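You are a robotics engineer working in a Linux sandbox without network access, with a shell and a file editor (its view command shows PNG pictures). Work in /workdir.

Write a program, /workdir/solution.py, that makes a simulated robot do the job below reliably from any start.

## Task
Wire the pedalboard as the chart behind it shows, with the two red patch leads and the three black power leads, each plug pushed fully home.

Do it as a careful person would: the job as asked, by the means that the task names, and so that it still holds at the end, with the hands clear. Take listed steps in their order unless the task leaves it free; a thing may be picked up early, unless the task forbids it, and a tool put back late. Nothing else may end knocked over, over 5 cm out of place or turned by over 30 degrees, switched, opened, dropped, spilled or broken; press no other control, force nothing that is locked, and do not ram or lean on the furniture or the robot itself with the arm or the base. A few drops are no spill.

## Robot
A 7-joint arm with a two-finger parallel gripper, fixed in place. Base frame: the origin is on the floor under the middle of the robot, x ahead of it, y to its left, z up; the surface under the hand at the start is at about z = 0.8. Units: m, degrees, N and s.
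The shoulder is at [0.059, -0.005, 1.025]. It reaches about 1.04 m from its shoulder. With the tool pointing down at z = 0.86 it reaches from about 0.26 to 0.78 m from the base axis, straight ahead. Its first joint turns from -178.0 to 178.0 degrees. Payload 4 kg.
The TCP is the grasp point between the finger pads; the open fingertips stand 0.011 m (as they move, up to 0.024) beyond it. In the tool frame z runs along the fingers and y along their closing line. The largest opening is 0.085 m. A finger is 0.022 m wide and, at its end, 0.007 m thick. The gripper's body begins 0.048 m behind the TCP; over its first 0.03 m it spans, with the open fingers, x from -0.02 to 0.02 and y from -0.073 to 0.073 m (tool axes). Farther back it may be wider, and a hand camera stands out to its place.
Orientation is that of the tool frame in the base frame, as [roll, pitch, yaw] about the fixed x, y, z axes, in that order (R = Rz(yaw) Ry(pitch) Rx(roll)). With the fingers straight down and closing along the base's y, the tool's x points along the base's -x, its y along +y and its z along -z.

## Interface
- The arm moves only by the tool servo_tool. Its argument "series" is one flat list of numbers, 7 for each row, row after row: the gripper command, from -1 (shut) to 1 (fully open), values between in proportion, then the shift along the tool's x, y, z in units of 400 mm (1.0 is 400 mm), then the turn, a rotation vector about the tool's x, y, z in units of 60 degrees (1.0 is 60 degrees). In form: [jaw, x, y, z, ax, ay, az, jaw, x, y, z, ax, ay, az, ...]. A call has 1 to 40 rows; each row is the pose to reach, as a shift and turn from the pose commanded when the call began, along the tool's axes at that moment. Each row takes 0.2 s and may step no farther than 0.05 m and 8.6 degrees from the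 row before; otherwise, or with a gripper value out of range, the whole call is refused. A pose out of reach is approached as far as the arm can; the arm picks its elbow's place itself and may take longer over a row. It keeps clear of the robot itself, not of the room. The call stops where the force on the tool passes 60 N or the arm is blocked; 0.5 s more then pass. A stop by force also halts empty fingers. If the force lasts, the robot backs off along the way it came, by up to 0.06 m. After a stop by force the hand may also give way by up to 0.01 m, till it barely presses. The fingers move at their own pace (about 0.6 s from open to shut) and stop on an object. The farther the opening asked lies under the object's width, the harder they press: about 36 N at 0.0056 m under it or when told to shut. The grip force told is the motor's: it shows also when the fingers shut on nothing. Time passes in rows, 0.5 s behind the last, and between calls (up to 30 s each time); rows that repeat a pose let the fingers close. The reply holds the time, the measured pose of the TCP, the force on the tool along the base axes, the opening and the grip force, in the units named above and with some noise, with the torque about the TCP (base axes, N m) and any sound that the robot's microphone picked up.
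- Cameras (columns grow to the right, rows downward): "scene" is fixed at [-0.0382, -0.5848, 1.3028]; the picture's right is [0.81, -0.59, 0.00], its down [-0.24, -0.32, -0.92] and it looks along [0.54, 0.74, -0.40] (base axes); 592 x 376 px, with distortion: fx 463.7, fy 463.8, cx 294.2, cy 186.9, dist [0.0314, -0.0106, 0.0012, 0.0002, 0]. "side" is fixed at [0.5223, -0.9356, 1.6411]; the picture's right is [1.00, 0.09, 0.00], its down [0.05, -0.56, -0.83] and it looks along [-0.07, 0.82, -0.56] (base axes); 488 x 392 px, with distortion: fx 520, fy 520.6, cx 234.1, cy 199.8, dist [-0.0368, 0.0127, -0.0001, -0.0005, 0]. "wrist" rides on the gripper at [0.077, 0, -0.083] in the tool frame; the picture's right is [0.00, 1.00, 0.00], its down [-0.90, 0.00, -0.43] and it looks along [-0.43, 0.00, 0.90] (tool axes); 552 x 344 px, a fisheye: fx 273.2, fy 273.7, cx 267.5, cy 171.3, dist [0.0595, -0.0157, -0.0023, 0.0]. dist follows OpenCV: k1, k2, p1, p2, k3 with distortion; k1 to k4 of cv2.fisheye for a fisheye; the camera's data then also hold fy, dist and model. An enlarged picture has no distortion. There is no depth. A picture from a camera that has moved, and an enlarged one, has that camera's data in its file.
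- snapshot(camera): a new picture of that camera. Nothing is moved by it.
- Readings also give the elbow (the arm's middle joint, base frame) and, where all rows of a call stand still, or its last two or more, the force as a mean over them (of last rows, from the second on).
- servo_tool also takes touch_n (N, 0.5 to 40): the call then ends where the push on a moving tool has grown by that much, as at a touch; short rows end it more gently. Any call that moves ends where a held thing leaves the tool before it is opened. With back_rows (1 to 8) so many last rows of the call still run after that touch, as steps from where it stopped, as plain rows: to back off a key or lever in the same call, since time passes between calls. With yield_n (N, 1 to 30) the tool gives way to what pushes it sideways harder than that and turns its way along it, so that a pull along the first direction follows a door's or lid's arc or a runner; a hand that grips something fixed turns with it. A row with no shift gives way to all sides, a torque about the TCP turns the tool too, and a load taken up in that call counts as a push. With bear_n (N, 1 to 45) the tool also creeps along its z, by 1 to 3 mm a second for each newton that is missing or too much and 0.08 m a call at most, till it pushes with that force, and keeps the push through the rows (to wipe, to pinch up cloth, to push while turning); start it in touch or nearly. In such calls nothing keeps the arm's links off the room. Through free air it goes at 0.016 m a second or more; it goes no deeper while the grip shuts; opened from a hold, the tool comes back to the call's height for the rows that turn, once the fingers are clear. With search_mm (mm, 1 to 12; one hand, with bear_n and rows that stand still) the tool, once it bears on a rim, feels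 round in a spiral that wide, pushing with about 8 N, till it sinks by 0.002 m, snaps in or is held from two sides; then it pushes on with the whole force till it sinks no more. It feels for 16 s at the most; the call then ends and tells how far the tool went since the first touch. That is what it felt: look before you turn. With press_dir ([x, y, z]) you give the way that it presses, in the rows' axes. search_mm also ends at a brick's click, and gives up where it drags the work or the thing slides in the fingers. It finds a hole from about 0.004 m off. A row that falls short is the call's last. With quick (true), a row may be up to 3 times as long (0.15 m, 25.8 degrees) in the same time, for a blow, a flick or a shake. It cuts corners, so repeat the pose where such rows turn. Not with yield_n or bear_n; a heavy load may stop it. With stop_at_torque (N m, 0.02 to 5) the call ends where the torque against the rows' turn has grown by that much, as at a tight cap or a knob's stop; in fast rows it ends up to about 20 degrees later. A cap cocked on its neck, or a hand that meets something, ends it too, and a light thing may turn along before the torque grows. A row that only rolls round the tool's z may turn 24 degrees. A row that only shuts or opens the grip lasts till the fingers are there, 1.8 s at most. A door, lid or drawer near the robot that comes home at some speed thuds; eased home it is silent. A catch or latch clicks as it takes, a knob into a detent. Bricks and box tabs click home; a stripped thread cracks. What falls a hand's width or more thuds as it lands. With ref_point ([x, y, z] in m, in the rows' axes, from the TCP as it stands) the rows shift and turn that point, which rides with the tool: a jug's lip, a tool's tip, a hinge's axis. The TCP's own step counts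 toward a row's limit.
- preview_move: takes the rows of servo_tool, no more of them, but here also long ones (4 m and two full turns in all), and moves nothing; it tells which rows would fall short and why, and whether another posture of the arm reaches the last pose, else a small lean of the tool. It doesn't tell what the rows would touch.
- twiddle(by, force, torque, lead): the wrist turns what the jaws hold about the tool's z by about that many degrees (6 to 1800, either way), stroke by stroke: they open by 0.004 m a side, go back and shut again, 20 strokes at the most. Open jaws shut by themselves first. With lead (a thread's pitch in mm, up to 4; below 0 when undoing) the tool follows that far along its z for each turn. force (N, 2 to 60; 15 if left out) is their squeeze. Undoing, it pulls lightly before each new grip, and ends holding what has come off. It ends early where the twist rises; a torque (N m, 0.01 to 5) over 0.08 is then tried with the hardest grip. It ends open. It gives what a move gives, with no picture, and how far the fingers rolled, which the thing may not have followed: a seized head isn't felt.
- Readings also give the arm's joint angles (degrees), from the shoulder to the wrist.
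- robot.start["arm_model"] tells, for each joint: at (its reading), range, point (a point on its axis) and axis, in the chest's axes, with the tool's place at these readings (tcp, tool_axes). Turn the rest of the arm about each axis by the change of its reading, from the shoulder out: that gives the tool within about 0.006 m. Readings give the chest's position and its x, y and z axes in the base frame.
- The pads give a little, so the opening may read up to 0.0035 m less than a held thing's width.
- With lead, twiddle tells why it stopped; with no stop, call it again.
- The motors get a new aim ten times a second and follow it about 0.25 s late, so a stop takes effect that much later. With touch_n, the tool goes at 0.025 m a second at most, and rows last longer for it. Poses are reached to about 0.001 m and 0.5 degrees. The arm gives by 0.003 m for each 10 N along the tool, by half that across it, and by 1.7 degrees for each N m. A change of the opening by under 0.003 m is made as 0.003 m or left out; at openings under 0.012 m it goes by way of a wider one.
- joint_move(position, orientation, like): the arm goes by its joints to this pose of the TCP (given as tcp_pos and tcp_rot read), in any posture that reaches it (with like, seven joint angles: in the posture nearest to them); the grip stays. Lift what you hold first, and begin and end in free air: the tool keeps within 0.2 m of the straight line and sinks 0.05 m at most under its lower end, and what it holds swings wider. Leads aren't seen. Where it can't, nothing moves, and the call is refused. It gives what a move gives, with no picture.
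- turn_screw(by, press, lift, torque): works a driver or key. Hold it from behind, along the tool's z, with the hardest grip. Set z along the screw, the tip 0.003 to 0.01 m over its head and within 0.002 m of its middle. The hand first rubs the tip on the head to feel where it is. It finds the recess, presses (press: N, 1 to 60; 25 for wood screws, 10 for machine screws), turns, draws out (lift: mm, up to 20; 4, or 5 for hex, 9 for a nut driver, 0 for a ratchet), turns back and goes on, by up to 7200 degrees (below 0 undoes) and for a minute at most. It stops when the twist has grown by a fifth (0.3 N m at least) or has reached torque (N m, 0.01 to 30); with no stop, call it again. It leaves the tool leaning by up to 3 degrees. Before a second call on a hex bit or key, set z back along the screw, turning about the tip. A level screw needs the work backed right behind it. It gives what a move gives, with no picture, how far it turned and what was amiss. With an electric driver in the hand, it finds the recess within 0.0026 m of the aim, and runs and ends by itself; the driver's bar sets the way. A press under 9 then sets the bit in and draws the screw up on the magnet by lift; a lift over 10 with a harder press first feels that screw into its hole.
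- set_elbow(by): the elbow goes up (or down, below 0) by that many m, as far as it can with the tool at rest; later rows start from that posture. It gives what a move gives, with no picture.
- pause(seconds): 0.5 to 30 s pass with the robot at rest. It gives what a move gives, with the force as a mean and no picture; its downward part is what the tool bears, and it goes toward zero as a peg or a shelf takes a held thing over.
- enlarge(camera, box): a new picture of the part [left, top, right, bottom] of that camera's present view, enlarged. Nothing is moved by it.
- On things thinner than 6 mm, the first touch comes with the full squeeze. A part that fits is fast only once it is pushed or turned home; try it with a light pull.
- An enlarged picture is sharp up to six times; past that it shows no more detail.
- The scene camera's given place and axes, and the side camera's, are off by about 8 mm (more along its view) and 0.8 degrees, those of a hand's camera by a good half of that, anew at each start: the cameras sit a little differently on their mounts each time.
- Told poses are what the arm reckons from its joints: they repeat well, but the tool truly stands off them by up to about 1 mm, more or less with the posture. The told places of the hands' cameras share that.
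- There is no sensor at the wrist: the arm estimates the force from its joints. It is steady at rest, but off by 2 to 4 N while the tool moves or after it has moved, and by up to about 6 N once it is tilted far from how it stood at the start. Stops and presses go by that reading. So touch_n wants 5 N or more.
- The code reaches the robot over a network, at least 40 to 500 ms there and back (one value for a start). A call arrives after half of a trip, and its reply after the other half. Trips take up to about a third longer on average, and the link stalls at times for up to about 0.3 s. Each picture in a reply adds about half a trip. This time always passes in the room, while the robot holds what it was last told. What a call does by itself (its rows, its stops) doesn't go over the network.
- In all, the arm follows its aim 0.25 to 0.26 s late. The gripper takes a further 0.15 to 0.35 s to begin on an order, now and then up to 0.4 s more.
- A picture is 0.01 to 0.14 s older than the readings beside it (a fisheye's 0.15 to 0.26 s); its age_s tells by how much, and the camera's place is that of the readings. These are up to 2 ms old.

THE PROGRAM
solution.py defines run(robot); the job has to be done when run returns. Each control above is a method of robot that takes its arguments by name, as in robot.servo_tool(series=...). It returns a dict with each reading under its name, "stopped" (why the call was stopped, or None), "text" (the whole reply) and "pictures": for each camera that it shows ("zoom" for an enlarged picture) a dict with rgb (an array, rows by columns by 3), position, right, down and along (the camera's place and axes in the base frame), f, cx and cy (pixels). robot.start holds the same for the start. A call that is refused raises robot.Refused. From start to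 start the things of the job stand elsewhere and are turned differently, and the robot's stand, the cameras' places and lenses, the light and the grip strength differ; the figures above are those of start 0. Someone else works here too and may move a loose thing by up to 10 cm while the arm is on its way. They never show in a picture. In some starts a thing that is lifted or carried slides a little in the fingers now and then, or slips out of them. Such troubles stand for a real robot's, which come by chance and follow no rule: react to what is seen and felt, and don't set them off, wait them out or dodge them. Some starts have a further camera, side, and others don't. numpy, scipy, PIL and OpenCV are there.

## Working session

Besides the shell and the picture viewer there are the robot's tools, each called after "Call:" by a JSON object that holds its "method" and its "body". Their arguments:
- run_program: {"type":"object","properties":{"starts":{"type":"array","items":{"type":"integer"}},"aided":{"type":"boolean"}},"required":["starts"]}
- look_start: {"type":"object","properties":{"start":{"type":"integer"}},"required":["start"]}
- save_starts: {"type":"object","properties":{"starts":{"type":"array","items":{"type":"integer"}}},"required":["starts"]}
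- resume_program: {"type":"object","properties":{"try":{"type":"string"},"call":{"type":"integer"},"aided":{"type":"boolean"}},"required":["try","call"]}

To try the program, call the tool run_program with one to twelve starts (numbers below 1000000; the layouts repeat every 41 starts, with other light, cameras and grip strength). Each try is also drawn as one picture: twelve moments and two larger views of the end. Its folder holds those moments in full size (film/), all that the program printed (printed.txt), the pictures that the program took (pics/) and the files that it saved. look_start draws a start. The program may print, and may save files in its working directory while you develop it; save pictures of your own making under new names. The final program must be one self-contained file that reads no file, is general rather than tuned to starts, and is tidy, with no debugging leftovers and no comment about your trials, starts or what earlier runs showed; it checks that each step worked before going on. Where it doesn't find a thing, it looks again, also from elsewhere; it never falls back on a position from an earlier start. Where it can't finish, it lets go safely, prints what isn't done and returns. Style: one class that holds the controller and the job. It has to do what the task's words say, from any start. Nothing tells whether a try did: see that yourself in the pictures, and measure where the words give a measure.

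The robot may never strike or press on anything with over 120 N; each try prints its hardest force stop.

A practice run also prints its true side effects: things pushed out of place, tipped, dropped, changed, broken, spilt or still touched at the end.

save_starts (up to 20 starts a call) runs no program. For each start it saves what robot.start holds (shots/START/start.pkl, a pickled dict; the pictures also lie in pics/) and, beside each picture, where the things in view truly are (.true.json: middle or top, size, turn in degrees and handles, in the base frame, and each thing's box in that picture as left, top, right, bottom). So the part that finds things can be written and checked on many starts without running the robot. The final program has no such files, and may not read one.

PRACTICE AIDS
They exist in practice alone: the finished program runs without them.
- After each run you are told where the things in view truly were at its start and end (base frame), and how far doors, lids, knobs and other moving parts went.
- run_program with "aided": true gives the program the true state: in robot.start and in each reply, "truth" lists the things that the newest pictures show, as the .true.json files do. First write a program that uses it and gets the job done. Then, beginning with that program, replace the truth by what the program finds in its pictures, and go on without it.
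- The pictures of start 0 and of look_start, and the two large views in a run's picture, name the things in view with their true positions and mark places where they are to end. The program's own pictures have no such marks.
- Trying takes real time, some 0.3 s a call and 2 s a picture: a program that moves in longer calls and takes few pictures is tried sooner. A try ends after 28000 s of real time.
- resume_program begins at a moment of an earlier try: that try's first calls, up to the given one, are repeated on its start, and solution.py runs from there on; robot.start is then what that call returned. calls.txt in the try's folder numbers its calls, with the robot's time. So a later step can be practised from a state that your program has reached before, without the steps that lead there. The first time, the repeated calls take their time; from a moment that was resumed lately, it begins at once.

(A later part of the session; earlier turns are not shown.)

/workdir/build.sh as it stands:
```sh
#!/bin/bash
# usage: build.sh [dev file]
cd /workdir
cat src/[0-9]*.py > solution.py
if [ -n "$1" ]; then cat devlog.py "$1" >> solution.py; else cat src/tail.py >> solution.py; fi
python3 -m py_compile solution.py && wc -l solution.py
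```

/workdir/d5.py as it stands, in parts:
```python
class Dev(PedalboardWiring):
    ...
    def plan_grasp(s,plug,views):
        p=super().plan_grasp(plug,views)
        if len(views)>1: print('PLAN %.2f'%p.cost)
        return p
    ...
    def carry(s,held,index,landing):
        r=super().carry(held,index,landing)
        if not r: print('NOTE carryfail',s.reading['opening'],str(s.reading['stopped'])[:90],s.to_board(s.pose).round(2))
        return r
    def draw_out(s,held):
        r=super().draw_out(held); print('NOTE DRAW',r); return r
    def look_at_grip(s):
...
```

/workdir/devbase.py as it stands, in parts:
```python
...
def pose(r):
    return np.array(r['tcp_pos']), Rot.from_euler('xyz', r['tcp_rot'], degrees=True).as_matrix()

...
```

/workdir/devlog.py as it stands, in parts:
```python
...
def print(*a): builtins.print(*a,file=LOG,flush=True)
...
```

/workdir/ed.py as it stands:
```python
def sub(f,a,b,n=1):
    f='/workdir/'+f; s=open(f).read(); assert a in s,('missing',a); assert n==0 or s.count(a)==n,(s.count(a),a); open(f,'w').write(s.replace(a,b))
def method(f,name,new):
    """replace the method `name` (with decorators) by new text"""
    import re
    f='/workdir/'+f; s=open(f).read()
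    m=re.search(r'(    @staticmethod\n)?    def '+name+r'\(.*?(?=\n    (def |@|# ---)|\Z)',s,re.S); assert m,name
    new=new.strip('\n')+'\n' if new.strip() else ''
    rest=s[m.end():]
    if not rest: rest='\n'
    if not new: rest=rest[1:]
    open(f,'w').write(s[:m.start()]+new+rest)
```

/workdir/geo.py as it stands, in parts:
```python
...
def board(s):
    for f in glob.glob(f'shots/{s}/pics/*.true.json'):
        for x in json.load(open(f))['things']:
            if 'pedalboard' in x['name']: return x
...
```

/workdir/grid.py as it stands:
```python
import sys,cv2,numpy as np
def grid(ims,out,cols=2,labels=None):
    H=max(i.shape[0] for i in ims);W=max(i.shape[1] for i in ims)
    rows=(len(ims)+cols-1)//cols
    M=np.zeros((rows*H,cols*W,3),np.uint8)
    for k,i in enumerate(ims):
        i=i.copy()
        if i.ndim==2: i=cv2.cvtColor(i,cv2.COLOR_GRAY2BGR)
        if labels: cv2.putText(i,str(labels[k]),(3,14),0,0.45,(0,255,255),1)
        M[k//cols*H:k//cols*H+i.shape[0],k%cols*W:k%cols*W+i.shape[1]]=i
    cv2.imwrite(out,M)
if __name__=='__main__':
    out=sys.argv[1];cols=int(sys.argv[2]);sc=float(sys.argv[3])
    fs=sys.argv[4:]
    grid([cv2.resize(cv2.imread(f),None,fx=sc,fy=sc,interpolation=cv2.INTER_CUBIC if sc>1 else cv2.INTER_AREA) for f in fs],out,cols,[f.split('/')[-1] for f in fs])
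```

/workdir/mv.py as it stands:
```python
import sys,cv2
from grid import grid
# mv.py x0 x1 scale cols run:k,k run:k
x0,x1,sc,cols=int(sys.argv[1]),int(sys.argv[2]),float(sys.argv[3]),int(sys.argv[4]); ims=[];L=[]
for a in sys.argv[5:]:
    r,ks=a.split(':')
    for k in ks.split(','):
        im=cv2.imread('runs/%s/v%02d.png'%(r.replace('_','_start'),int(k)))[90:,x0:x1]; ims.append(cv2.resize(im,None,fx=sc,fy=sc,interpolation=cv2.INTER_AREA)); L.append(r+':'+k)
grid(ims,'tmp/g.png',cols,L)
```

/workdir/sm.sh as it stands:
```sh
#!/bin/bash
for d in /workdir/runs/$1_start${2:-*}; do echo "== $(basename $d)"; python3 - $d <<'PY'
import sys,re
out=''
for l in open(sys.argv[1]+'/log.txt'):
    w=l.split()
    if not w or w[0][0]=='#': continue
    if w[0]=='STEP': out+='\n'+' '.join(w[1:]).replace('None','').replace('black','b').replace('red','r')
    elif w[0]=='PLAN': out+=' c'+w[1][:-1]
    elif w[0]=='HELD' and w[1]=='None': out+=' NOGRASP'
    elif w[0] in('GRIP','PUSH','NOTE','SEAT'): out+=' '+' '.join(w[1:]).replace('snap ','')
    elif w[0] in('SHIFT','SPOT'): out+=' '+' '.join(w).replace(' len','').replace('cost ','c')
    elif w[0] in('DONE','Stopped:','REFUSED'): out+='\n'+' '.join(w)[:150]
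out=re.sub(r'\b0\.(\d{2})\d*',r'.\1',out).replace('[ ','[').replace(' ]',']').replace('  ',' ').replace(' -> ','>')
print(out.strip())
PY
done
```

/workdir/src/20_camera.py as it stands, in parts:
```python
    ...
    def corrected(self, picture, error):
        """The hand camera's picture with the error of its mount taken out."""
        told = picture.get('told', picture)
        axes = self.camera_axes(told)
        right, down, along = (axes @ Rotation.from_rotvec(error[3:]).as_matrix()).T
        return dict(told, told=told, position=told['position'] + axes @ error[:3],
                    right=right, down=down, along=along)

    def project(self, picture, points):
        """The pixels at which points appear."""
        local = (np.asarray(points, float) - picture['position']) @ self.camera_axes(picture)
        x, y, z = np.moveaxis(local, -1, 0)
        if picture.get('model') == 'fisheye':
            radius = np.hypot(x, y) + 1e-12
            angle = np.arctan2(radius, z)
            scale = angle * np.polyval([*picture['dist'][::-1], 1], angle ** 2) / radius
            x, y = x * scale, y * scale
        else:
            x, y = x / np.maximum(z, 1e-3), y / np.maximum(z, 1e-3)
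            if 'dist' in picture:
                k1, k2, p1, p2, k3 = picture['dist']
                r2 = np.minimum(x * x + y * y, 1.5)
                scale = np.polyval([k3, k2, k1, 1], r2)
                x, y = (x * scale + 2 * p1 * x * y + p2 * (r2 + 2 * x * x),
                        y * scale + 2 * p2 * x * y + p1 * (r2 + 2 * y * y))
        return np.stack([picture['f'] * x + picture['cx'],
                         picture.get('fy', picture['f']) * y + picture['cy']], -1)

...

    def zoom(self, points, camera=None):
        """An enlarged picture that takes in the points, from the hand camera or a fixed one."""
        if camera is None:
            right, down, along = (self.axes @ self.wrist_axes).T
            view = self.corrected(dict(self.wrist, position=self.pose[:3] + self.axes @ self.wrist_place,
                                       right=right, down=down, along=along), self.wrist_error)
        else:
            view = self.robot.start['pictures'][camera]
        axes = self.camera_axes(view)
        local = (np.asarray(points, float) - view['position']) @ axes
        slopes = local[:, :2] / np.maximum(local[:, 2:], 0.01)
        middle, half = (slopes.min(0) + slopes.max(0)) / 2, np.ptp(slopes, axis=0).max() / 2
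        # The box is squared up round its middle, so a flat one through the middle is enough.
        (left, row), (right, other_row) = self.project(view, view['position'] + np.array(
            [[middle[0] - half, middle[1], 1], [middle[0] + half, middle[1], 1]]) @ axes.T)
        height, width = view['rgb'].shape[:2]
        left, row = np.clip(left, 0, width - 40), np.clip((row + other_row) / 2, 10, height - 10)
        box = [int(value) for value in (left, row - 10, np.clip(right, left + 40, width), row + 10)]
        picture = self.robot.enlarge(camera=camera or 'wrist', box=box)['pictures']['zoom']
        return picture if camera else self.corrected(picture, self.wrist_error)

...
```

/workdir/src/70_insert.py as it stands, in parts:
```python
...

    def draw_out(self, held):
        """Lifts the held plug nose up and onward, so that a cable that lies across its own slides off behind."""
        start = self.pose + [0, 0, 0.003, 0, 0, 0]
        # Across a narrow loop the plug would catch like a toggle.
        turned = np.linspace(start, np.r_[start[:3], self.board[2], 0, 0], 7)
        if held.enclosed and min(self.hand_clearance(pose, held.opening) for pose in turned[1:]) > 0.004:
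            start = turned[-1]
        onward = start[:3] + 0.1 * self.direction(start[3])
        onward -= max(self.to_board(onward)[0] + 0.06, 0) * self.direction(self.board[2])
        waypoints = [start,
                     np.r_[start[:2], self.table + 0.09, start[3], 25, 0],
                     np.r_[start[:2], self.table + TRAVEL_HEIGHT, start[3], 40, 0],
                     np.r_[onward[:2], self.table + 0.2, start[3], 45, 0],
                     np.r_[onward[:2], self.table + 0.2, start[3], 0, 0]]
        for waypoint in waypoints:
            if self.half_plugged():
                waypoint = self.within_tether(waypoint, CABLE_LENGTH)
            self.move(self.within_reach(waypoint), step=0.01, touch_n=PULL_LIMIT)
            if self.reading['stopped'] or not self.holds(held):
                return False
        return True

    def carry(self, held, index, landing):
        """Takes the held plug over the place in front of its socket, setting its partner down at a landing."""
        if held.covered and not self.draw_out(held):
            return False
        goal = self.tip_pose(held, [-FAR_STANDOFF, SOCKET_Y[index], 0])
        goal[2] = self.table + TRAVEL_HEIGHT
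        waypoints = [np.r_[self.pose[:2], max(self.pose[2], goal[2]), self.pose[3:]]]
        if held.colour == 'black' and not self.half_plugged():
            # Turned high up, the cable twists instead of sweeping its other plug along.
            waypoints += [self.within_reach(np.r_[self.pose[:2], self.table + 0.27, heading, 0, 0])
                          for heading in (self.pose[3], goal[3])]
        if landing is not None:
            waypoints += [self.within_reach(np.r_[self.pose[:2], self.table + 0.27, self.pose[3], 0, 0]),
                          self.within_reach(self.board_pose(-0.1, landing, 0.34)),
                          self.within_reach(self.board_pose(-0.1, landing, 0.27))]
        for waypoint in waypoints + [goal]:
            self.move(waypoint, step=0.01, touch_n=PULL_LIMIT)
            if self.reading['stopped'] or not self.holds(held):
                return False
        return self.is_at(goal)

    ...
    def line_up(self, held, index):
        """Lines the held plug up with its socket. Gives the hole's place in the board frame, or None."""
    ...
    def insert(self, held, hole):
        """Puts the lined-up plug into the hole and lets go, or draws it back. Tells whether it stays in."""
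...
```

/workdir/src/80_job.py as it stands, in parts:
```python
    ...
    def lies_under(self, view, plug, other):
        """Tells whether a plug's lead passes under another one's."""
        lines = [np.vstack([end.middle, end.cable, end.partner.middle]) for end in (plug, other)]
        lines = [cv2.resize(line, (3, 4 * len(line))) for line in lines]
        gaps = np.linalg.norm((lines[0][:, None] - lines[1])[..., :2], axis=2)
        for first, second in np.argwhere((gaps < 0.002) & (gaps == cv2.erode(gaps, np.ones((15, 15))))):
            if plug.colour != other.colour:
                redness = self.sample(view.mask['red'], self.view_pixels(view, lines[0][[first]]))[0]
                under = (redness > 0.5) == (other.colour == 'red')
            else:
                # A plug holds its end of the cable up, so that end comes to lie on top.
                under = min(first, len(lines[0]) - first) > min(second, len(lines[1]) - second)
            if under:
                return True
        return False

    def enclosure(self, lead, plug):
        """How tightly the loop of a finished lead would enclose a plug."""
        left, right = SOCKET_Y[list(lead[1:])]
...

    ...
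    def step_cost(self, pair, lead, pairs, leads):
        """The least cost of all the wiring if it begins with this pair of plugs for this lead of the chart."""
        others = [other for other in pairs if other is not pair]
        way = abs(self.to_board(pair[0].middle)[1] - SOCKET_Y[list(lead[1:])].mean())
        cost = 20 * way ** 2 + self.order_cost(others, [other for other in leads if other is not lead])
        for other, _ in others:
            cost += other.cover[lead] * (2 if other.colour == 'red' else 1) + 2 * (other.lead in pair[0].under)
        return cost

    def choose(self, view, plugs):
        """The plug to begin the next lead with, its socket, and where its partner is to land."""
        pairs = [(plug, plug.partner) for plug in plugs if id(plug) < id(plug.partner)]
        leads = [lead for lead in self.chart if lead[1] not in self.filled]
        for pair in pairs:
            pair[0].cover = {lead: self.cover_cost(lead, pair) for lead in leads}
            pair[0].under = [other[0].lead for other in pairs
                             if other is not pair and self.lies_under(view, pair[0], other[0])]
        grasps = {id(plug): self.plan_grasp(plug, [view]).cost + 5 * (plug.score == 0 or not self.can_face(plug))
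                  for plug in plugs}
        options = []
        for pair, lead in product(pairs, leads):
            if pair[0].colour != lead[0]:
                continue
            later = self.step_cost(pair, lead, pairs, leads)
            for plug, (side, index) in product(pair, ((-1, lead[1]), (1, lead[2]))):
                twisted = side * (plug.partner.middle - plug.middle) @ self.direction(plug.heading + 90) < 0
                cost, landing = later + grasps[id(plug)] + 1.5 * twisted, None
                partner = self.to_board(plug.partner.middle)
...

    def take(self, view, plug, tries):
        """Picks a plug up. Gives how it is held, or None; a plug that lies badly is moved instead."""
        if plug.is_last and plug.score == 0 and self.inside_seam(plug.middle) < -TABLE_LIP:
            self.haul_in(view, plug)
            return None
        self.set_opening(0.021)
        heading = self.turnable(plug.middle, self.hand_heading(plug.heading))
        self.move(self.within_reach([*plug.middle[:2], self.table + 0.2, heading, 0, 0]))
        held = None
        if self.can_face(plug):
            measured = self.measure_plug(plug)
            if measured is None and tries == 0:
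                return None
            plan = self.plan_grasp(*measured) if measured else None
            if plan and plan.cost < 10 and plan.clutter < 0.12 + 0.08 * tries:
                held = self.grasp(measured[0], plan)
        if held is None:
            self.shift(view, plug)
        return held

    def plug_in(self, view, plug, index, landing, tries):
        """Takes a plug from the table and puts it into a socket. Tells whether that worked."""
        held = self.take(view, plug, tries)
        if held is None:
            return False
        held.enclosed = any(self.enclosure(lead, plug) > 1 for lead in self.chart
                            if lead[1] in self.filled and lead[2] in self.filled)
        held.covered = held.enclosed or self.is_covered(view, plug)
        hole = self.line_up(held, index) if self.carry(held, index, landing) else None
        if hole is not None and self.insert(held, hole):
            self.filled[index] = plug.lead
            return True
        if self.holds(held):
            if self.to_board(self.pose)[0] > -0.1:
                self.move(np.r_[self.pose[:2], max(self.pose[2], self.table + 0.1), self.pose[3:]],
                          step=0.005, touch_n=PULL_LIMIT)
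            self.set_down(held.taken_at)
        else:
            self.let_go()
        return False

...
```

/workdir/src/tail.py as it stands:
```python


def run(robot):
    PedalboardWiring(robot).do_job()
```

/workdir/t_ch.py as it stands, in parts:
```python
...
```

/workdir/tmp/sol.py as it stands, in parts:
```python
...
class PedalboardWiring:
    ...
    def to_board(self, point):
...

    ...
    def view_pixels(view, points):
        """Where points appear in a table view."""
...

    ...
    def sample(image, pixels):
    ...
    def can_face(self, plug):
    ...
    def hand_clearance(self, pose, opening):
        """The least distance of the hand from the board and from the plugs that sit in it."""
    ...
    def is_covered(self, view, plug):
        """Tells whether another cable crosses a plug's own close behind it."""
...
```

View /workdir/tmp/g.png

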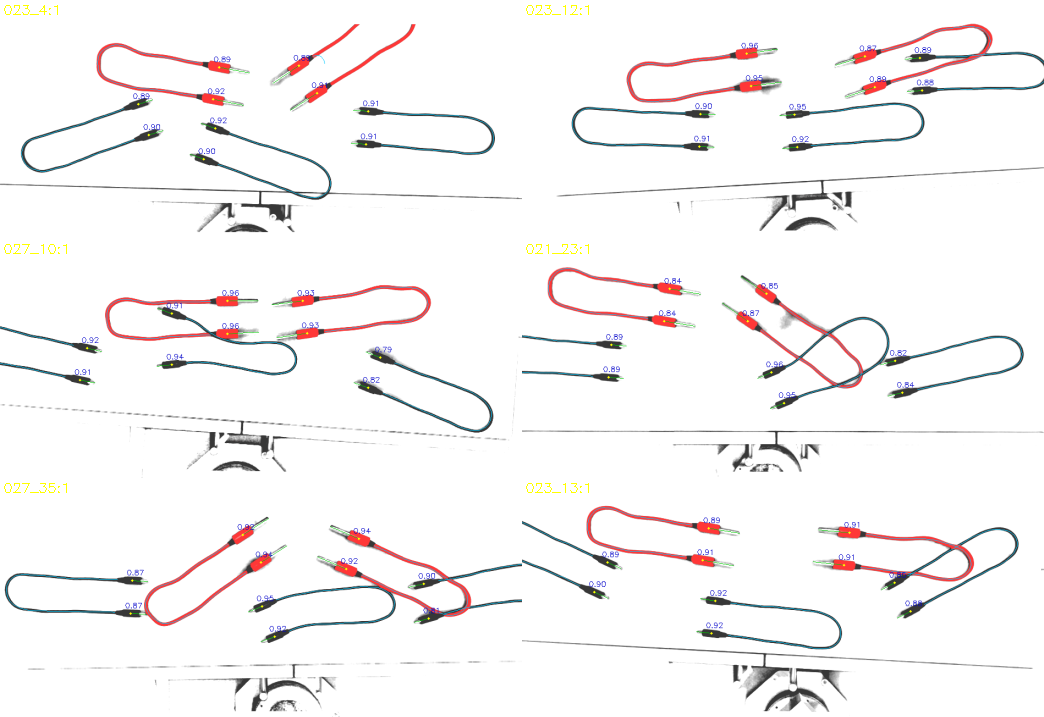

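```bash
cd /workdir && python3 - <<'EOF'
from ed import *
sub('src/80_job.py','''                redness = self.sample(view.mask['red'], self.view_pixels(view, lines[0][[first]]))[0]
                under = (redness > 0.5) == (other.colour == 'red')
''','''                line, at = (lines[0], first) if plug.colour == 'red' else (lines[1], second)
                redness = self.sample(view.mask['red'], self.view_pixels(view, line[max(at - 3, 0):at + 4]))
                under = (redness.min() > 0.5) == (other.colour == 'red')
''')
sub('src/80_job.py','''            cost += other.cover[lead] * (2 if other.colour == 'red' else 1) + 2 * (other.lead in pair[0].under)
''','''            cost += other.cover[lead] + 2 * (other.lead in pair[0].under)
            if (lead[0], other.colour) == ('black', 'red'):
                # A stiff patch lead is harder to draw out from under a loop than a limp power lead.
                cost += other.cover[lead] + 0.4
''')
sub('src/80_job.py','''        grasps = {id(plug): self.plan_grasp(plug, [view]).cost + 5 * (plug.score == 0 or not self.can_face(plug))
                  for plug in plugs}
''','''        grasps = {id(plug): self.plan_grasp(plug, [view]).cost + 2 * self.failures_at(plug.middle)
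                  + 5 * (plug.score == 0 or not self.can_face(plug)) for plug in plugs}
''')
sub('src/80_job.py','''    def take(self, view, plug, tries):''','''    def failures_at(self, point):
        """How often it has gone wrong at this place since the last plug went in."""
        return sum(np.linalg.norm((point - spot)[:2]) < 0.025 for spot in self.bad_spots)

    def take(self, view, plug, tries):''')
sub('src/80_job.py','''        if self.can_face(plug):
            measured''','''        if self.can_face(plug) and self.failures_at(plug.middle) != 2:
            measured''')
sub('src/80_job.py','''        held.enclosed = any(self.enclosure(lead, plug) > 1 for lead in self.chart
                            if lead[1] in self.filled and lead[2] in self.filled)
        held.covered = held.enclosed or self.is_covered(view, plug)
        hole = self.line_up(held, index) if self.carry(held, index, landing) else None
        if hole is not None and self.insert(held, hole):
            self.filled[index] = plug.lead
            return True
''','''        free = self.draw_out(view, plug, held) and self.carry(held, index, landing)
        hole = self.line_up(held, index) if free else None
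        if hole is not None and self.insert(held, hole):
            self.filled[index] = plug.lead
            return True
        self.bad_spots.append(plug.middle)
''')
sub('src/70_insert.py','''    def draw_out(self, held):
        """Lifts the held plug nose up and onward, so that a cable that lies across its own slides off behind."""
        start = self.pose + [0, 0, 0.003, 0, 0, 0]
        # Across a narrow loop the plug would catch like a toggle.
        turned = np.linspace(start, np.r_[start[:3], self.board[2], 0, 0], 7)
        if held.enclosed and min(self.hand_clearance(pose, held.opening) for pose in turned[1:]) > 0.004:
            start = turned[-1]
''','''    def draw_out(self, view, plug, held):
        """Lifts a covered plug nose up and onward, so that what lies across its cable slides off behind.

        Across a narrow loop the plug would catch like a toggle, so it is turned along the loop first.
        """
        failures = self.failures_at(plug.middle)
        enclosed = any(self.enclosure(lead, plug) > 1 for lead in self.chart
                       if lead[1] in self.filled and lead[2] in self.filled)
        covered = self.is_covered(view, plug)
        if not (covered or enclosed or failures):
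            return True
        start = self.pose + [0, 0, 0.003, 0, 0, 0]
        turned = np.linspace(start, np.r_[start[:3], self.board[2], 0, 0], 7)
        if enclosed != (covered and failures % 2 == 1):
            if min(self.hand_clearance(pose, held.opening) for pose in turned[1:]) > 0.004:
                start = turned[-1]
''')
sub('src/70_insert.py','''        if held.covered and not self.draw_out(held):
            return False
''','')
sub('d5.py','''    def draw_out(s,held):
        r=super().draw_out(held); print('NOTE DRAW',r); return r''','''    def draw_out(s,view,plug,held):
        n=s.robot.n; r=super().draw_out(view,plug,held)
        if s.robot.n>n: print('NOTE DRAW' if r else 'NOTE DRAWFAIL %s'%s.to_board(s.pose).round(2))
        return r''')
sub('d5.py',"str(s.reading['stopped'])[:90],","bool(s.reading['stopped']),")
sub('src/20_camera.py','points, camera=None):','points):')
EOF
sed -n 49,69p src/20_camera.py; python3 t_ch.py 021_2 023_4 027_8 019_9 027_10 023_12 023_13 021_17 021_23 027_25 027_28 027_35
```

```text
    def zoom(self, points):
        """An enlarged picture that takes in the points, from the hand camera or a fixed one."""
        if camera is None:
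            right, down, along = (self.axes @ self.wrist_axes).T
            view = self.corrected(dict(self.wrist, position=self.pose[:3] + self.axes @ self.wrist_place,
                                       right=right, down=down, along=along), self.wrist_error)
        else:
            view = self.robot.start['pictures'][camera]
        axes = self.camera_axes(view)
        local = (np.asarray(points, float) - view['position']) @ axes
        slopes = local[:, :2] / np.maximum(local[:, 2:], 0.01)
        middle, half = (slopes.min(0) + slopes.max(0)) / 2, np.ptp(slopes, axis=0).max() / 2
        # The box is squared up round its middle, so a flat one through the middle is enough.
        (left, row), (right, other_row) = self.project(view, view['position'] + np.array(
            [[middle[0] - half, middle[1], 1], [middle[0] + half, middle[1], 1]]) @ axes.T)
        height, width = view['rgb'].shape[:2]
        left, row = np.clip(left, 0, width - 40), np.clip((row + other_row) / 2, 10, height - 10)
        box = [int(value) for value in (left, row - 10, np.clip(right, left + 40, width), row + 10)]
        picture = self.robot.enlarge(camera=camera or 'wrist', box=box)['pictures']['zoom']
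        return picture if camera else self.corrected(picture, self.wrist_error)

2 10 b-13<r-10 | b+8>1:6(1.5) r+4>2:3(0.2) r-10>5:9(0.9) b-13>8:10(0.0) b+24>4:7(1.2) cov 4
4 10  | b+17>1:6(2.9) r+7>2:3(0.3) r-7>5:9(0.6) b+8>4:7(0.1) b-15>8:10(0.0) cov 0
8 10 b-3<b-14 | r+16>2:3(0.0) r-7>5:9(2.1) b-14>8:10(0.4) b-3>4:7(0.0) b+24>1:6(0.4) cov 2
9 10 b+11<b-6 | b-6>8:10(0.9) r+6>5:9(0.5) b+11>4:7(0.6) r+20>2:3(0.1) b+30>1:6(1.0) cov 1
10 10 r+5<b+13 | b+13>1:6(2.0) r+5>2:3(0.2) r-6>5:9(0.4) b-16>8:10(0.0) b+26>4:7(1.3) cov 2
12 10 b-20<r-13 | b+12>1:6(2.2) r+5>2:3(0.2) b-2>4:7(0.4) r-13>5:9(0.2) b-20>8:10(0.1) cov 0
13 10 r-9<b-17 b-17<r-9 | r-9>5:9(2.5) b+10>4:7(0.8) r+11>2:3(0.0) b-17>8:10(0.0) b+27>1:6(0.6) cov 2
17 10 b+21<r+14 | r+0>5:9(0.3) b+14>4:7(0.8) r+14>2:3(0.1) b+21>1:6(0.3) b-18>8:10(0.0) cov 1
23 10 r+4<b+1 | r+4>5:9(3.0) r+17>2:3(0.0) b+1>4:7(0.0) b+25>1:6(0.5) b-17>8:10(0.0) cov 4
25 10 r+10<b+23 | r-6>5:9(0.8) r+10>2:3(2.0) b-3>4:7(0.0) b+23>1:6(0.4) b-29>8:10(0.4) cov 1
28 10  | b+16>1:6(2.1) r+2>2:3(0.3) r-11>5:9(0.3) b-13>8:10(0.0) b+21>4:7(0.9) cov 0
35 10 r-13<b-24 b-24<r-13 | r+1>2:3(1.4) b-1>4:7(0.4) r-13>5:9(2.1) b+19>1:6(0.2) b-24>8:10(0.2) cov 1
```

```bash
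cd /workdir && python3 - <<'EOF'
from ed import *
sub('src/20_camera.py','''        """An enlarged picture that takes in the points, from the hand camera or a fixed one."""
        if camera is None:
            right, down, along = (self.axes @ self.wrist_axes).T
            view = self.corrected(dict(self.wrist, position=self.pose[:3] + self.axes @ self.wrist_place,
                                       right=right, down=down, along=along), self.wrist_error)
        else:
            view = self.robot.start['pictures'][camera]
''','''        """An enlarged picture from the hand camera that takes in the points."""
        right, down, along = (self.axes @ self.wrist_axes).T
        view = self.corrected(dict(self.wrist, position=self.pose[:3] + self.axes @ self.wrist_place,
                                   right=right, down=down, along=along), self.wrist_error)
''')
sub('src/20_camera.py','''        picture = self.robot.enlarge(camera=camera or 'wrist', box=box)['pictures']['zoom']
        return picture if camera else self.corrected(picture, self.wrist_error)
''','''        return self.corrected(self.robot.enlarge(camera='wrist', box=box)['pictures']['zoom'], self.wrist_error)
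''')
EOF
grep -n "zoom(" src/*.py | grep -v "def zoom" | cut -c1-150; ./build.sh d5.py; df -h /workdir | tail -1
```

```text
src/30_board.py:84:        picture = self.zoom(self.to_base([[0, SOCKET_Y[sockets].mean() + side * span, SOCKET_HEIGHT + rise]
src/60_grasp.py:24:        pictures = [self.zoom(self.to_base([[x, y + side * 0.15, 0] for x in (0.0, -0.3) for side in (-1, 1)]))
src/60_grasp.py:49:            pictures.append(self.zoom([spot + 0.055 * (a * ahead + b * left) for a in (-1, 1) for b in (-1, 1)]))
src/67_inhand.py:44:        return self.zoom(self.pose[:3] + np.array([[-0.09, 0, 0.02], [0.034, 0, 0.02]]) @ self.axes.T)
src/70_insert.py:163:            picture = self.zoom(self.to_base([[x, middle + side * 0.045, SOCKET_HEIGHT]
1739 solution.py
/dev/vda        252G  5.9G   76G   8% /
```

Call:
{"method": "run_program", "body": {"starts": [45,53,69,41,55,56,59,61]}}

```text
start 45: the program ran to its end; ended at 1054 s after 459 calls; force stops 0; side effects: none; picture: runs/032_start45/film.png
truly, at the start (base frame, m): red patch lead middle [0.318, 0.492, 0.803]; patch plug middle [0.366, 0.383, 0.807], turned 136.0 degrees; patch plug middle [0.405, 0.411, 0.807], turned -155.0 degrees; red patch lead middle [0.584, 0.3, 0.803]; patch plug middle [0.465, 0.296, 0.807], turned -117.0 degrees; patch plug middle [0.473, 0.344, 0.807], turned -125.0 degrees; black power lead middle [0.168, 0.487, 0.802]; power plug middle [0.257, 0.419, 0.805], turned -132.0 degrees; power plug middle [0.277, 0.462, 0.805], turned 87.0 degrees; black power lead middle [0.361, 0.252, 0.802]; power plug middle [0.29, 0.338, 0.805], turned 150.0 degrees; power plug middle [0.333, 0.36, 0.805], turned 38.0 degrees; black power lead middle [0.568, 0.127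, 0.802]; power plug middle [0.477, 0.192, 0.805], turned -147.0 degrees; power plug middle [0.513, 0.224, 0.805], turned 64.0 degrees; pedalboard middle [0.534, 0.472, 0.845], turned -44.0 degrees
truly, at the end (base frame, m): red patch lead middle [0.311, 0.437, 0.827]; patch plug middle [0.412, 0.499, 0.849], turned -46.0 degrees; patch plug middle [0.367, 0.542, 0.849], turned 142.0 degrees; red patch lead middle [0.466, 0.309, 0.829]; patch plug middle [0.458, 0.456, 0.849], turned -41.0 degrees; patch plug middle [0.611, 0.309, 0.849], turned 134.0 degrees; black power lead middle [0.371, 0.416, 0.826]; power plug middle [0.504, 0.401, 0.849], turned -175.0 degrees; power plug middle [0.339, 0.558, 0.849], turned 136.0 degrees; black power lead middle [0.408, 0.352, 0.826]; power plug middle [0.43, 0.472, 0.849], turned -41.0 degrees; power plug middle [0.53, 0.377, 0.849], turned 136.0 degrees; black power lead middle [0.52, 0.241, 0.826]; power plug middle [0.555, 0.353, 0.849], turned -38.0 degrees; power plug middle [0.629, 0.282, 0.849], turned 4.0 degrees; pedalboard middle [0.534, 0.473, 0.845], turned -44.0 degrees

start 53: the program ran to its end; ended at 844 s after 397 calls; force stops 0; side effects: none; picture: runs/032_start53/film.png
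truly, at the start (base frame, m): red patch lead middle [0.216, 0.576, 0.803]; patch plug middle [0.288, 0.481, 0.807], turned 148.0 degrees; patch plug middle [0.32, 0.517, 0.807], turned -142.0 degrees; red patch lead middle [0.502, 0.318, 0.804]; patch plug middle [0.389, 0.358, 0.807], turned -120.0 degrees; patch plug middle [0.414, 0.399, 0.807], turned -122.0 degrees; black power lead middle [0.113, 0.586, 0.802]; power plug middle [0.164, 0.486, 0.805], turned -151.0 degrees; power plug middle [0.201, 0.516, 0.805], turned 135.0 degrees; black power lead middle [0.355, 0.321, 0.802]; power plug middle [0.259, 0.378, 0.805], turned -144.0 degrees; power plug middle [0.292, 0.413, 0.805], turned 60.0 degrees; black power lead middle [0.534, 0.236, 0.802]; power plug middle [0.442, 0.297, 0.805], turned -144.0 degrees; power plug middle [0.475, 0.332, 0.805], turned 63.0 degrees
truly, at the end (base frame, m): red patch lead middle [0.208, 0.543, 0.826]; patch plug middle [0.313, 0.596, 0.849], turned -63.0 degrees; patch plug middle [0.271, 0.643, 0.849], turned 134.0 degrees; red patch lead middle [0.348, 0.403, 0.83]; patch plug middle [0.354, 0.549, 0.849], turned 129.0 degrees; patch plug middle [0.494, 0.389, 0.849], turned 129.0 degrees; black power lead middle [0.254, 0.515, 0.825]; power plug middle [0.395, 0.491, 0.849], turned -141.0 degrees; power plug middle [0.245, 0.66, 0.849], turned 139.0 degrees; black power lead middle [0.297, 0.448, 0.825]; power plug middle [0.328, 0.567, 0.849], turned -46.0 degrees; power plug middle [0.419, 0.464, 0.849], turned 6.0 degrees; black power lead middle [0.395, 0.333, 0.825]; power plug middle [0.442, 0.438, 0.849], turned 120.0 degrees; power plug middle [0.51, 0.361, 0.849], turned 126.0 degrees; pedalboard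 middle [0.432, 0.559, 0.845], turned -49.0 degrees

start 69: the program ran to its end; ended at 765 s after 356 calls; force stops 0; side effects: none; picture: runs/032_start69/film.png
truly, at the start (base frame, m): red patch lead middle [0.351, 0.526, 0.803]; patch plug middle [0.411, 0.423, 0.807], turned 141.0 degrees; patch plug middle [0.447, 0.455, 0.807], turned -149.0 degrees; red patch lead middle [0.613, 0.303, 0.803]; patch plug middle [0.498, 0.336, 0.807], turned -134.0 degrees; patch plug middle [0.52, 0.378, 0.807], turned -142.0 degrees; black power lead middle [0.139, 0.581, 0.802]; power plug middle [0.197, 0.486, 0.805], turned -148.0 degrees; power plug middle [0.232, 0.519, 0.805], turned 64.0 degrees; black power lead middle [0.383, 0.444, 0.802]; power plug middle [0.295, 0.513, 0.805], turned -151.0 degrees; power plug middle [0.332, 0.543, 0.805], turned 52.0 degrees; black power lead middle [0.54, 0.178, 0.802]; power plug middle [0.446, 0.239, 0.805], turned -144.0 degrees; power plug middle [0.48, 0.273, 0.805], turned 67.0 degrees
truly, at the end (base frame, m): red patch lead middle [0.282, 0.479, 0.816]; patch plug middle [0.401, 0.419, 0.807], turned -73.0 degrees; patch plug middle [0.365, 0.597, 0.849], turned 138.0 degrees; red patch lead middle [0.613, 0.303, 0.803]; patch plug middle [0.498, 0.336, 0.807], turned -134.0 degrees; patch plug middle [0.52, 0.378, 0.807], turned -142.0 degrees; black power lead middle [0.138, 0.581, 0.802]; power plug middle [0.196, 0.486, 0.806], turned -152.0 degrees; power plug middle [0.231, 0.519, 0.806], turned -178.0 degrees; black power lead middle [0.374, 0.468, 0.831]; power plug middle [0.338, 0.612, 0.849], turned -33.0 degrees; power plug middle [0.503, 0.457, 0.85], turned -81.0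 degrees; black power lead middle [0.54, 0.178, 0.802]; power plug middle [0.446, 0.239, 0.805], turned -144.0 degrees; power plug middle [0.48, 0.273, 0.805], turned 67.0 degrees; pedalboard middle [0.534, 0.531, 0.845], turned -43.0 degrees

start 41: the program ran to its end; ended at 969 s after 403 calls; force stops 0; side effects: none; picture: runs/032_start41/film.png
truly, at the start (base frame, m): red patch lead middle [0.482, 0.27, 0.803]; patch plug middle [0.47, 0.152, 0.807], turned 105.0 degrees; patch plug middle [0.518, 0.156, 0.807], turned 175.0 degrees; red patch lead middle [0.461, -0.103, 0.804]; patch plug middle [0.438, 0.015, 0.807], turned 178.0 degrees; patch plug middle [0.486, 0.014, 0.807], turned 179.0 degrees; black power lead middle [0.339, 0.38, 0.802]; power plug middle [0.338, 0.268, 0.805], turned -179.0 degrees; power plug middle [0.384, 0.278, 0.805], turned 107.0 degrees; black power lead middle [0.404, 0.05, 0.802]; power plug middle [0.378, 0.157, 0.805], turned 176.0 degrees; power plug middle [0.426, 0.16, 0.805], turned 14.0 degrees; black power lead middle [0.43, -0.216, 0.802]; power plug middle [0.414, -0.105, 0.805], turned 166.0 degrees; power plug middle [0.462, -0.109, 0.805], turned 5.0 degrees; pedalboard middle [0.619, 0.053, 0.845], turned -91.0 degrees
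truly, at the end (base frame, m): red patch lead middle [0.443, 0.192, 0.826]; patch plug middle [0.557, 0.16, 0.849], turned 166.0 degrees; patch plug middle [0.558, 0.223, 0.849], turned 92.0 degrees; red patch lead middle [0.454, -0.008, 0.827]; patch plug middle [0.556, 0.098, 0.849], turned -86.0 degrees; patch plug middle [0.552, -0.114, 0.849], turned 86.0 degrees; black power lead middle [0.457, 0.144, 0.834]; power plug middle [0.547, 0.027, 0.849], turned -93.0 degrees; power plug middle [0.551, 0.254, 0.849], turned -105.0 degrees; black power lead middle [0.445, 0.063, 0.826]; power plug middle [0.549, 0.129, 0.849], turned -84.0 degrees; power plug middle [0.547, -0.008, 0.849], turned -66.0 degrees; black power lead middle [0.441, -0.093, 0.827]; power plug middle [0.546, -0.043, 0.849], turned 66.0 degrees; power plug middle [0.544, -0.146, 0.849], turned 98.0 degrees; pedalboard middle [0.62, 0.053, 0.845], turned -91.0 degrees

start 55: the program ran to its end; ended at 1012 s after 492 calls; force stops 0; side effects: none; picture: runs/032_start55/film.png
truly, at the start (base frame, m): red patch lead middle [0.349, 0.464, 0.808]; patch plug middle [0.443, 0.388, 0.807], turned 74.0 degrees; patch plug middle [0.462, 0.432, 0.807], turned -161.0 degrees; red patch lead middle [0.65, 0.212, 0.803]; patch plug middle [0.557, 0.287, 0.807], turned -158.0 degrees; patch plug middle [0.594, 0.317, 0.807], turned -165.0 degrees; black power lead middle [0.229, 0.612, 0.802]; power plug middle [0.287, 0.516, 0.805], turned -170.0 degrees; power plug middle [0.322, 0.549, 0.805], turned 116.0 degrees; black power lead middle [0.334, 0.32, 0.801]; power plug middle [0.281, 0.418, 0.805], turned 16.0 degrees; power plug middle [0.327, 0.431, 0.805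], turned 16.0 degrees; black power lead middle [0.615, 0.121, 0.802]; power plug middle [0.527, 0.189, 0.805], turned -149.0 degrees; power plug middle [0.563, 0.22, 0.805], turned 60.0 degrees; pedalboard middle [0.563, 0.483, 0.845], turned -43.0 degrees
truly, at the end (base frame, m): red patch lead middle [0.317, 0.39, 0.848]; patch plug middle [0.421, 0.456, 0.849], turned -37.0 degrees; patch plug middle [0.369, 0.492, 0.849], turned 148.0 degrees; red patch lead middle [0.502, 0.279, 0.827]; patch plug middle [0.472, 0.421, 0.849], turned 85.0 degrees; patch plug middle [0.647, 0.3, 0.849], turned 142.0 degrees; black power lead middle [0.409, 0.36, 0.835]; power plug middle [0.526, 0.375, 0.849], turned 160.0 degrees; power plug middle [0.34, 0.503, 0.849], turned 146.0 degrees; black power lead middle [0.405, 0.398, 0.821]; power plug middle [0.361, 0.44, 0.806], turned -121.0 degrees; power plug middle [0.485, 0.482, 0.806], turned 137.0 degrees; black power lead middle [0.567, 0.218, 0.826]; power plug middle [0.583, 0.333, 0.849], turned -30.0 degrees; power plug middle [0.668, 0.276, 0.849], turned 120.0 degrees; pedalboard middle [0.545, 0.45, 0.845], turned -35.0 degrees

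start 56: the program ran to its end; ended at 1021 s after 453 calls; force stops 0; side effects: none; picture: runs/032_start56/film.png
truly, at the start (base frame, m): red patch lead middle [0.314, 0.578, 0.803]; patch plug middle [0.367, 0.471, 0.807], turned 138.0 degrees; patch plug middle [0.404, 0.501, 0.807], turned -152.0 degrees; red patch lead middle [0.513, 0.326, 0.803]; patch plug middle [0.428, 0.409, 0.807], turned -163.0 degrees; patch plug middle [0.467, 0.436, 0.807], turned -168.0 degrees; black power lead middle [0.099, 0.612, 0.802]; power plug middle [0.179, 0.534, 0.805], turned -133.0 degrees; power plug middle [0.204, 0.575, 0.805], turned 81.0 degrees; black power lead middle [0.316, 0.407, 0.802]; power plug middle [0.217, 0.459, 0.805], turned -139.0 degrees; power plug middle [0.248, 0.496, 0.805], turned 72.0 degrees; black power lead middle [0.514, 0.194, 0.802]; power plug middle [0.435, 0.273, 0.805], turned -159.0 degrees; power plug middle [0.475, 0.299, 0.805], turned 47.0 degrees
truly, at the end (base frame, m): red patch lead middle [0.277, 0.558, 0.823]; patch plug middle [0.382, 0.581, 0.849], turned -63.0 degrees; patch plug middle [0.338, 0.626, 0.849], turned -42.0 degrees; red patch lead middle [0.428, 0.39, 0.828]; patch plug middle [0.425, 0.536, 0.849], turned -43.0 degrees; patch plug middle [0.574, 0.384, 0.849], turned 133.0 degrees; black power lead middle [0.377, 0.43, 0.826]; power plug middle [0.494, 0.456, 0.849], turned -108.0 degrees; power plug middle [0.398, 0.554, 0.85], turned 120.0 degrees; black power lead middle [0.331, 0.548, 0.82]; power plug middle [0.311, 0.643, 0.848], turned -35.0 degrees; power plug middle [0.469, 0.481, 0.849], turned 48.0 degrees; black power lead middle [0.481, 0.319, 0.826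]; power plug middle [0.519, 0.43, 0.849], turned -42.0 degrees; power plug middle [0.59, 0.357, 0.849], turned 81.0 degrees; pedalboard middle [0.502, 0.551, 0.845], turned -46.0 degrees

start 59: the program ran to its end; ended at 1042 s after 429 calls; force stops 0; side effects: none; picture: runs/032_start59/film.png
truly, at the start (base frame, m): red patch lead middle [0.194, 0.578, 0.803]; patch plug middle [0.227, 0.463, 0.807], turned 128.0 degrees; patch plug middle [0.269, 0.485, 0.807], turned -163.0 degrees; red patch lead middle [0.526, 0.225, 0.803]; patch plug middle [0.417, 0.275, 0.807], turned -143.0 degrees; patch plug middle [0.445, 0.313, 0.807], turned -150.0 degrees; black power lead middle [0.087, 0.618, 0.802]; power plug middle [0.095, 0.506, 0.805], turned -174.0 degrees; power plug middle [0.141, 0.52, 0.805], turned 38.0 degrees; black power lead middle [0.272, 0.361, 0.802]; power plug middle [0.166, 0.396, 0.805], turned -129.0 degrees; power plug middle [0.19, 0.437, 0.805], turned 81.0 degrees; black power lead middle [0.468, 0.176, 0.802]; power plug middle [0.359, 0.2, 0.805], turned -127.0 degrees; power plug middle [0.379, 0.244, 0.805], turned 81.0 degrees
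truly, at the end (base frame, m): red patch lead middle [0.163, 0.523, 0.828]; patch plug middle [0.275, 0.566, 0.849], turned -52.0 degrees; patch plug middle [0.234, 0.614, 0.849], turned 132.0 degrees; red patch lead middle [0.307, 0.374, 0.828]; patch plug middle [0.315, 0.519, 0.849], turned 116.0 degrees; patch plug middle [0.453, 0.357, 0.849], turned 128.0 degrees; black power lead middle [0.23, 0.486, 0.821]; power plug middle [0.355, 0.46, 0.848], turned -172.0 degrees; power plug middle [0.208, 0.633, 0.849], turned 135.0 degrees; black power lead middle [0.265, 0.429, 0.829]; power plug middle [0.289, 0.538, 0.849], turned -50.0 degrees; power plug middle [0.378, 0.433, 0.849], turned -56.0 degrees; black power lead middle [0.354, 0.301, 0.826]; power plug middle [0.401, 0.407, 0.849], turned 119.0 degrees; power plug middle [0.467, 0.329, 0.849], turned 131.0 degrees; pedalboard middle [0.393, 0.528, 0.845], turned -50.0 degrees

start 61: the program ran to its end; ended at 824 s after 365 calls; force stops 0; side effects: none; picture: runs/032_start61/film.png
truly, at the start (base frame, m): red patch lead middle [0.199, 0.558, 0.803]; patch plug middle [0.292, 0.483, 0.807], turned 168.0 degrees; patch plug middle [0.314, 0.525, 0.807], turned -131.0 degrees; red patch lead middle [0.587, 0.213, 0.803]; patch plug middle [0.501, 0.296, 0.807], turned -153.0 degrees; patch plug middle [0.54, 0.323, 0.807], turned 69.0 degrees; black power lead middle [0.194, 0.733, 0.801]; power plug middle [0.192, 0.621, 0.805], turned -169.0 degrees; power plug middle [0.239, 0.631, 0.805], turned -169.0 degrees; black power lead middle [0.384, 0.243, 0.802]; power plug middle [0.294, 0.309, 0.805], turned -148.0 degrees; power plug middle [0.33, 0.341, 0.805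], turned 63.0 degrees; black power lead middle [0.49, 0.272, 0.802]; power plug middle [0.433, 0.35, 0.805], turned -141.0 degrees; power plug middle [0.466, 0.385, 0.805], turned 58.0 degrees; pedalboard middle [0.538, 0.473, 0.845], turned -43.0 degrees
truly, at the end (base frame, m): red patch lead middle [0.315, 0.437, 0.828]; patch plug middle [0.416, 0.499, 0.849], turned 145.0 degrees; patch plug middle [0.37, 0.543, 0.849], turned 139.0 degrees; red patch lead middle [0.468, 0.311, 0.828]; patch plug middle [0.461, 0.456, 0.849], turned 12.0 degrees; patch plug middle [0.615, 0.31, 0.849], turned 134.0 degrees; black power lead middle [0.412, 0.351, 0.825]; power plug middle [0.533, 0.378, 0.849], turned -47.0 degrees; power plug middle [0.433, 0.473, 0.848], turned 141.0 degrees; black power lead middle [0.525, 0.242, 0.826]; power plug middle [0.559, 0.354, 0.849], turned -40.0 degrees; power plug middle [0.633, 0.283, 0.849], turned 107.0 degrees; black power lead middle [0.36, 0.425, 0.824]; power plug middle [0.343, 0.558, 0.849], turned 107.0 degrees; power plug middle [0.508, 0.402, 0.849], turned -40.0 degrees; pedalboard middle [0.538, 0.473, 0.845], turned -43.0 degrees
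```

```bash
cd /workdir; cat > sm2.sh <<'EOF'
#!/bin/bash
# only the steps that were not plain
/workdir/sm.sh $1 $2 | sed -E 's/ g\([^)]*\)//; s/ guess \[[^]]*\]/ G/g' | grep -vE '^[0-9]+ [rb] \[[^]]*\] [-0-9]+>[0-9]+( [-.0-9]+)? +c[0-9.]+ F1[0-9] d[0-9.]+ >[0-9.]+( G)*$' | sed -E 's/ F1[0-9] d[0-9.]+ >[0-9.]+/ ok/' | cut -c1-170
EOF
chmod +x sm2.sh; ./sm2.sh 032
```

```text
== 032_start41
2 r [-.16 .01] 74>5 c1.1 SPOT [-.08 .02] 51 SHIFT .01 c0.13 [-.17 -.01]
11 b [-.04 -.17] -30>10 c2.2 SPOT [-.08 -.22] -39 SHIFT .08 c0.70 [-.14 -.13]
DONE 10 403
== 032_start45
2 b [-.11 .17] -58>1 c0.7 NOGRASP SPOT [-.15 .17] 73 SHIFT .03 c0.26 [-.15 .19]
3 b [-.11 .17] 9>1 c0.0 DRAW ok
4 r [-.11 .07] -101>3 .28 c0.0 DRAWFAIL [-.12 .06 .14]
6 r [-.17 .04] -78>3 c1.6 SPOT [-.14 0.] -65 SHIFT .03 c0.30 [-.18 .10]
7 r [-.13 .00] -67>3 c0.0 DRAW ok
12 b [-.17 .07] 59>4 c2.3 SPOT [-.19 0.2] 59 SHIFT .01 c0.10 [-.19 .04]
DONE 10 459
== 032_start53
3 r [-.09 .04] -84>3 .28 c0.0 DRAW ok
4 r [-.11 .14] -2>2 c0.7 ok located [0.7 1. -0.3]
10 b [-.05 -.18] -19>10 c1.9 SPOT [-.08 -.22] -39 SHIFT .04 c0.35 [-.11 -.15]
11 b [-.08 -.21] -40>10 c0.0 ok 1:1.2
DONE 10 397
== 032_start55
guess [-.45 -.01]
2 r [-.17 .00] -74>3 c0.0 DRAW ok
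6 b [-.16 -.08] 73>8 c0.0 search ok
8 b [-.08 .21] 35>1 c0.2 DRAW search ok G
9 b [-.17 .16] 68>7 c0.4 DRAWFAIL [-0.1 .16 .18] moved [-9.9 -39.1 9.2] located [-1. 0.6 -1.] G
10 b [-.04 .12] -177>7 nomeasure SPOT [-.09 .07] 140 nocable G
11 b [-.41 .16] 170>4 nomeasure SPOT [-.09 .28] 140 SHIFT .23 c4.05 [-.16 .12] 8:1.2 G
13 b [-.01 .22] 86>7 nomeasure SPOT [-.08 .24] 86 SHIFT .17 c2.59 [-.14 .10] RISESTOP 2:0.6 8:1.4 G
16 b [-.01 .21] 86>4 nomeasure SPOT [-.08 .24] 86 SHIFT .13 c1.65 [-.09 .09]
17 b [-.09 .13] -124>7 nomeasure SPOT [-.09 .07] -100 SHIFT .06 c0.58 [-.09 .09] G
18 b [-.12 -.00] -61>7 nomeasure SPOT [-0.1 -.06] -61 SHIFT .01 c0.10 [-.14 .02]
Stopped: a plug could not be found, taken or pushed home.
DONE 8 492
== 032_start56
2 b [-.20 .16] 94>1 c0.0 ok RISESTOP RISESTOP
4 r [-.05 .17] 24>2 c1.4 SPOT [-.08 .27] 48 SHIFT .02 c0.58 [-.09 .15]
5 r [-.05 .23] 41>2 c0.7 DRAW ok located [0.5 1. -0.3]
11 b [-.07 .19] 106>4 nomeasure G
12 b [-.15 .17] 78>4 nomeasure SPOT [-.18 .13] 82 SHIFT .01 c0.10 [-.16 .14]
13 b [-.17 .16] 89>4 c0.0 DRAW ok
DONE 10 453
== 032_start59
4 r [-.11 .05] -53>3 c1.2 SPOT [-.15 -.01] -70 SHIFT .06 c0.50 [-.16 .12]
6 b [-.14 .06] 104>7 c0.4 carryfail 0.0 True [-.14 .06 .16]
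8 r [-.14 -.11] -72>9 c1.2 SPOT [-.16 -.15] -76 SHIFT .05 c0.45 [-.17 -.04]
10 b [-.12 .07] 80>7 c0.0 DRAW ok
11 b [-.19 .10] 135>4 c0.0 DRAW ok
DONE 10 429
== 032_start61
10 b [-.10 .21] 64>4 c0.0 DRAW ok 4:0.8
DONE 10 365
== 032_start69
4 r [-.10 .03] -47>3 c1.2 SPOT [-.13 -.00] -63 SHIFT .07 c0.65 [-.17 .11]
5 r [-.10 .01] -54>3 c0.4 DRAWFAIL [-.09 -0. .14]
6 r [-.10 .02] -54>3 SPOT [-.14 -.00] -67 SHIFT .07 c0.61 [-.16 .09]
7 r [-.11 .02] -52>3 c0.1 DRAWFAIL [-.11 .02 .12]
8 r [-.11 .01] -49>3 c0.3 DRAWFAIL [-0.1 .01 .14]
9 r [-.11 .02] -52>3 c0.6 DRAWFAIL [-.11 .02 .12]
10 r [-.11 .02] -47>3 c1.0 DRAWFAIL [-0.1 .01 .14]
11 r [-.11 .02] -47>3 c0.6 DRAWFAIL [-.12 .03 .12]
12 r [-.11 .02] -47>3 c0.9 DRAWFAIL [-0.1 .02 .15]
13 r [-.11 .02] -48>3 c1.0 DRAWFAIL [-.12 .03 .13]
Stopped: a plug could not be found, taken or pushed home.
DONE 3 356
```

```bash
cd /workdir && python3 mv.py 200 900 0.5 3 032_69:3,4,5,8 032_55:1,3,9,10 032_45:4,5,6 032_59:6
```

```text
(no output)
```

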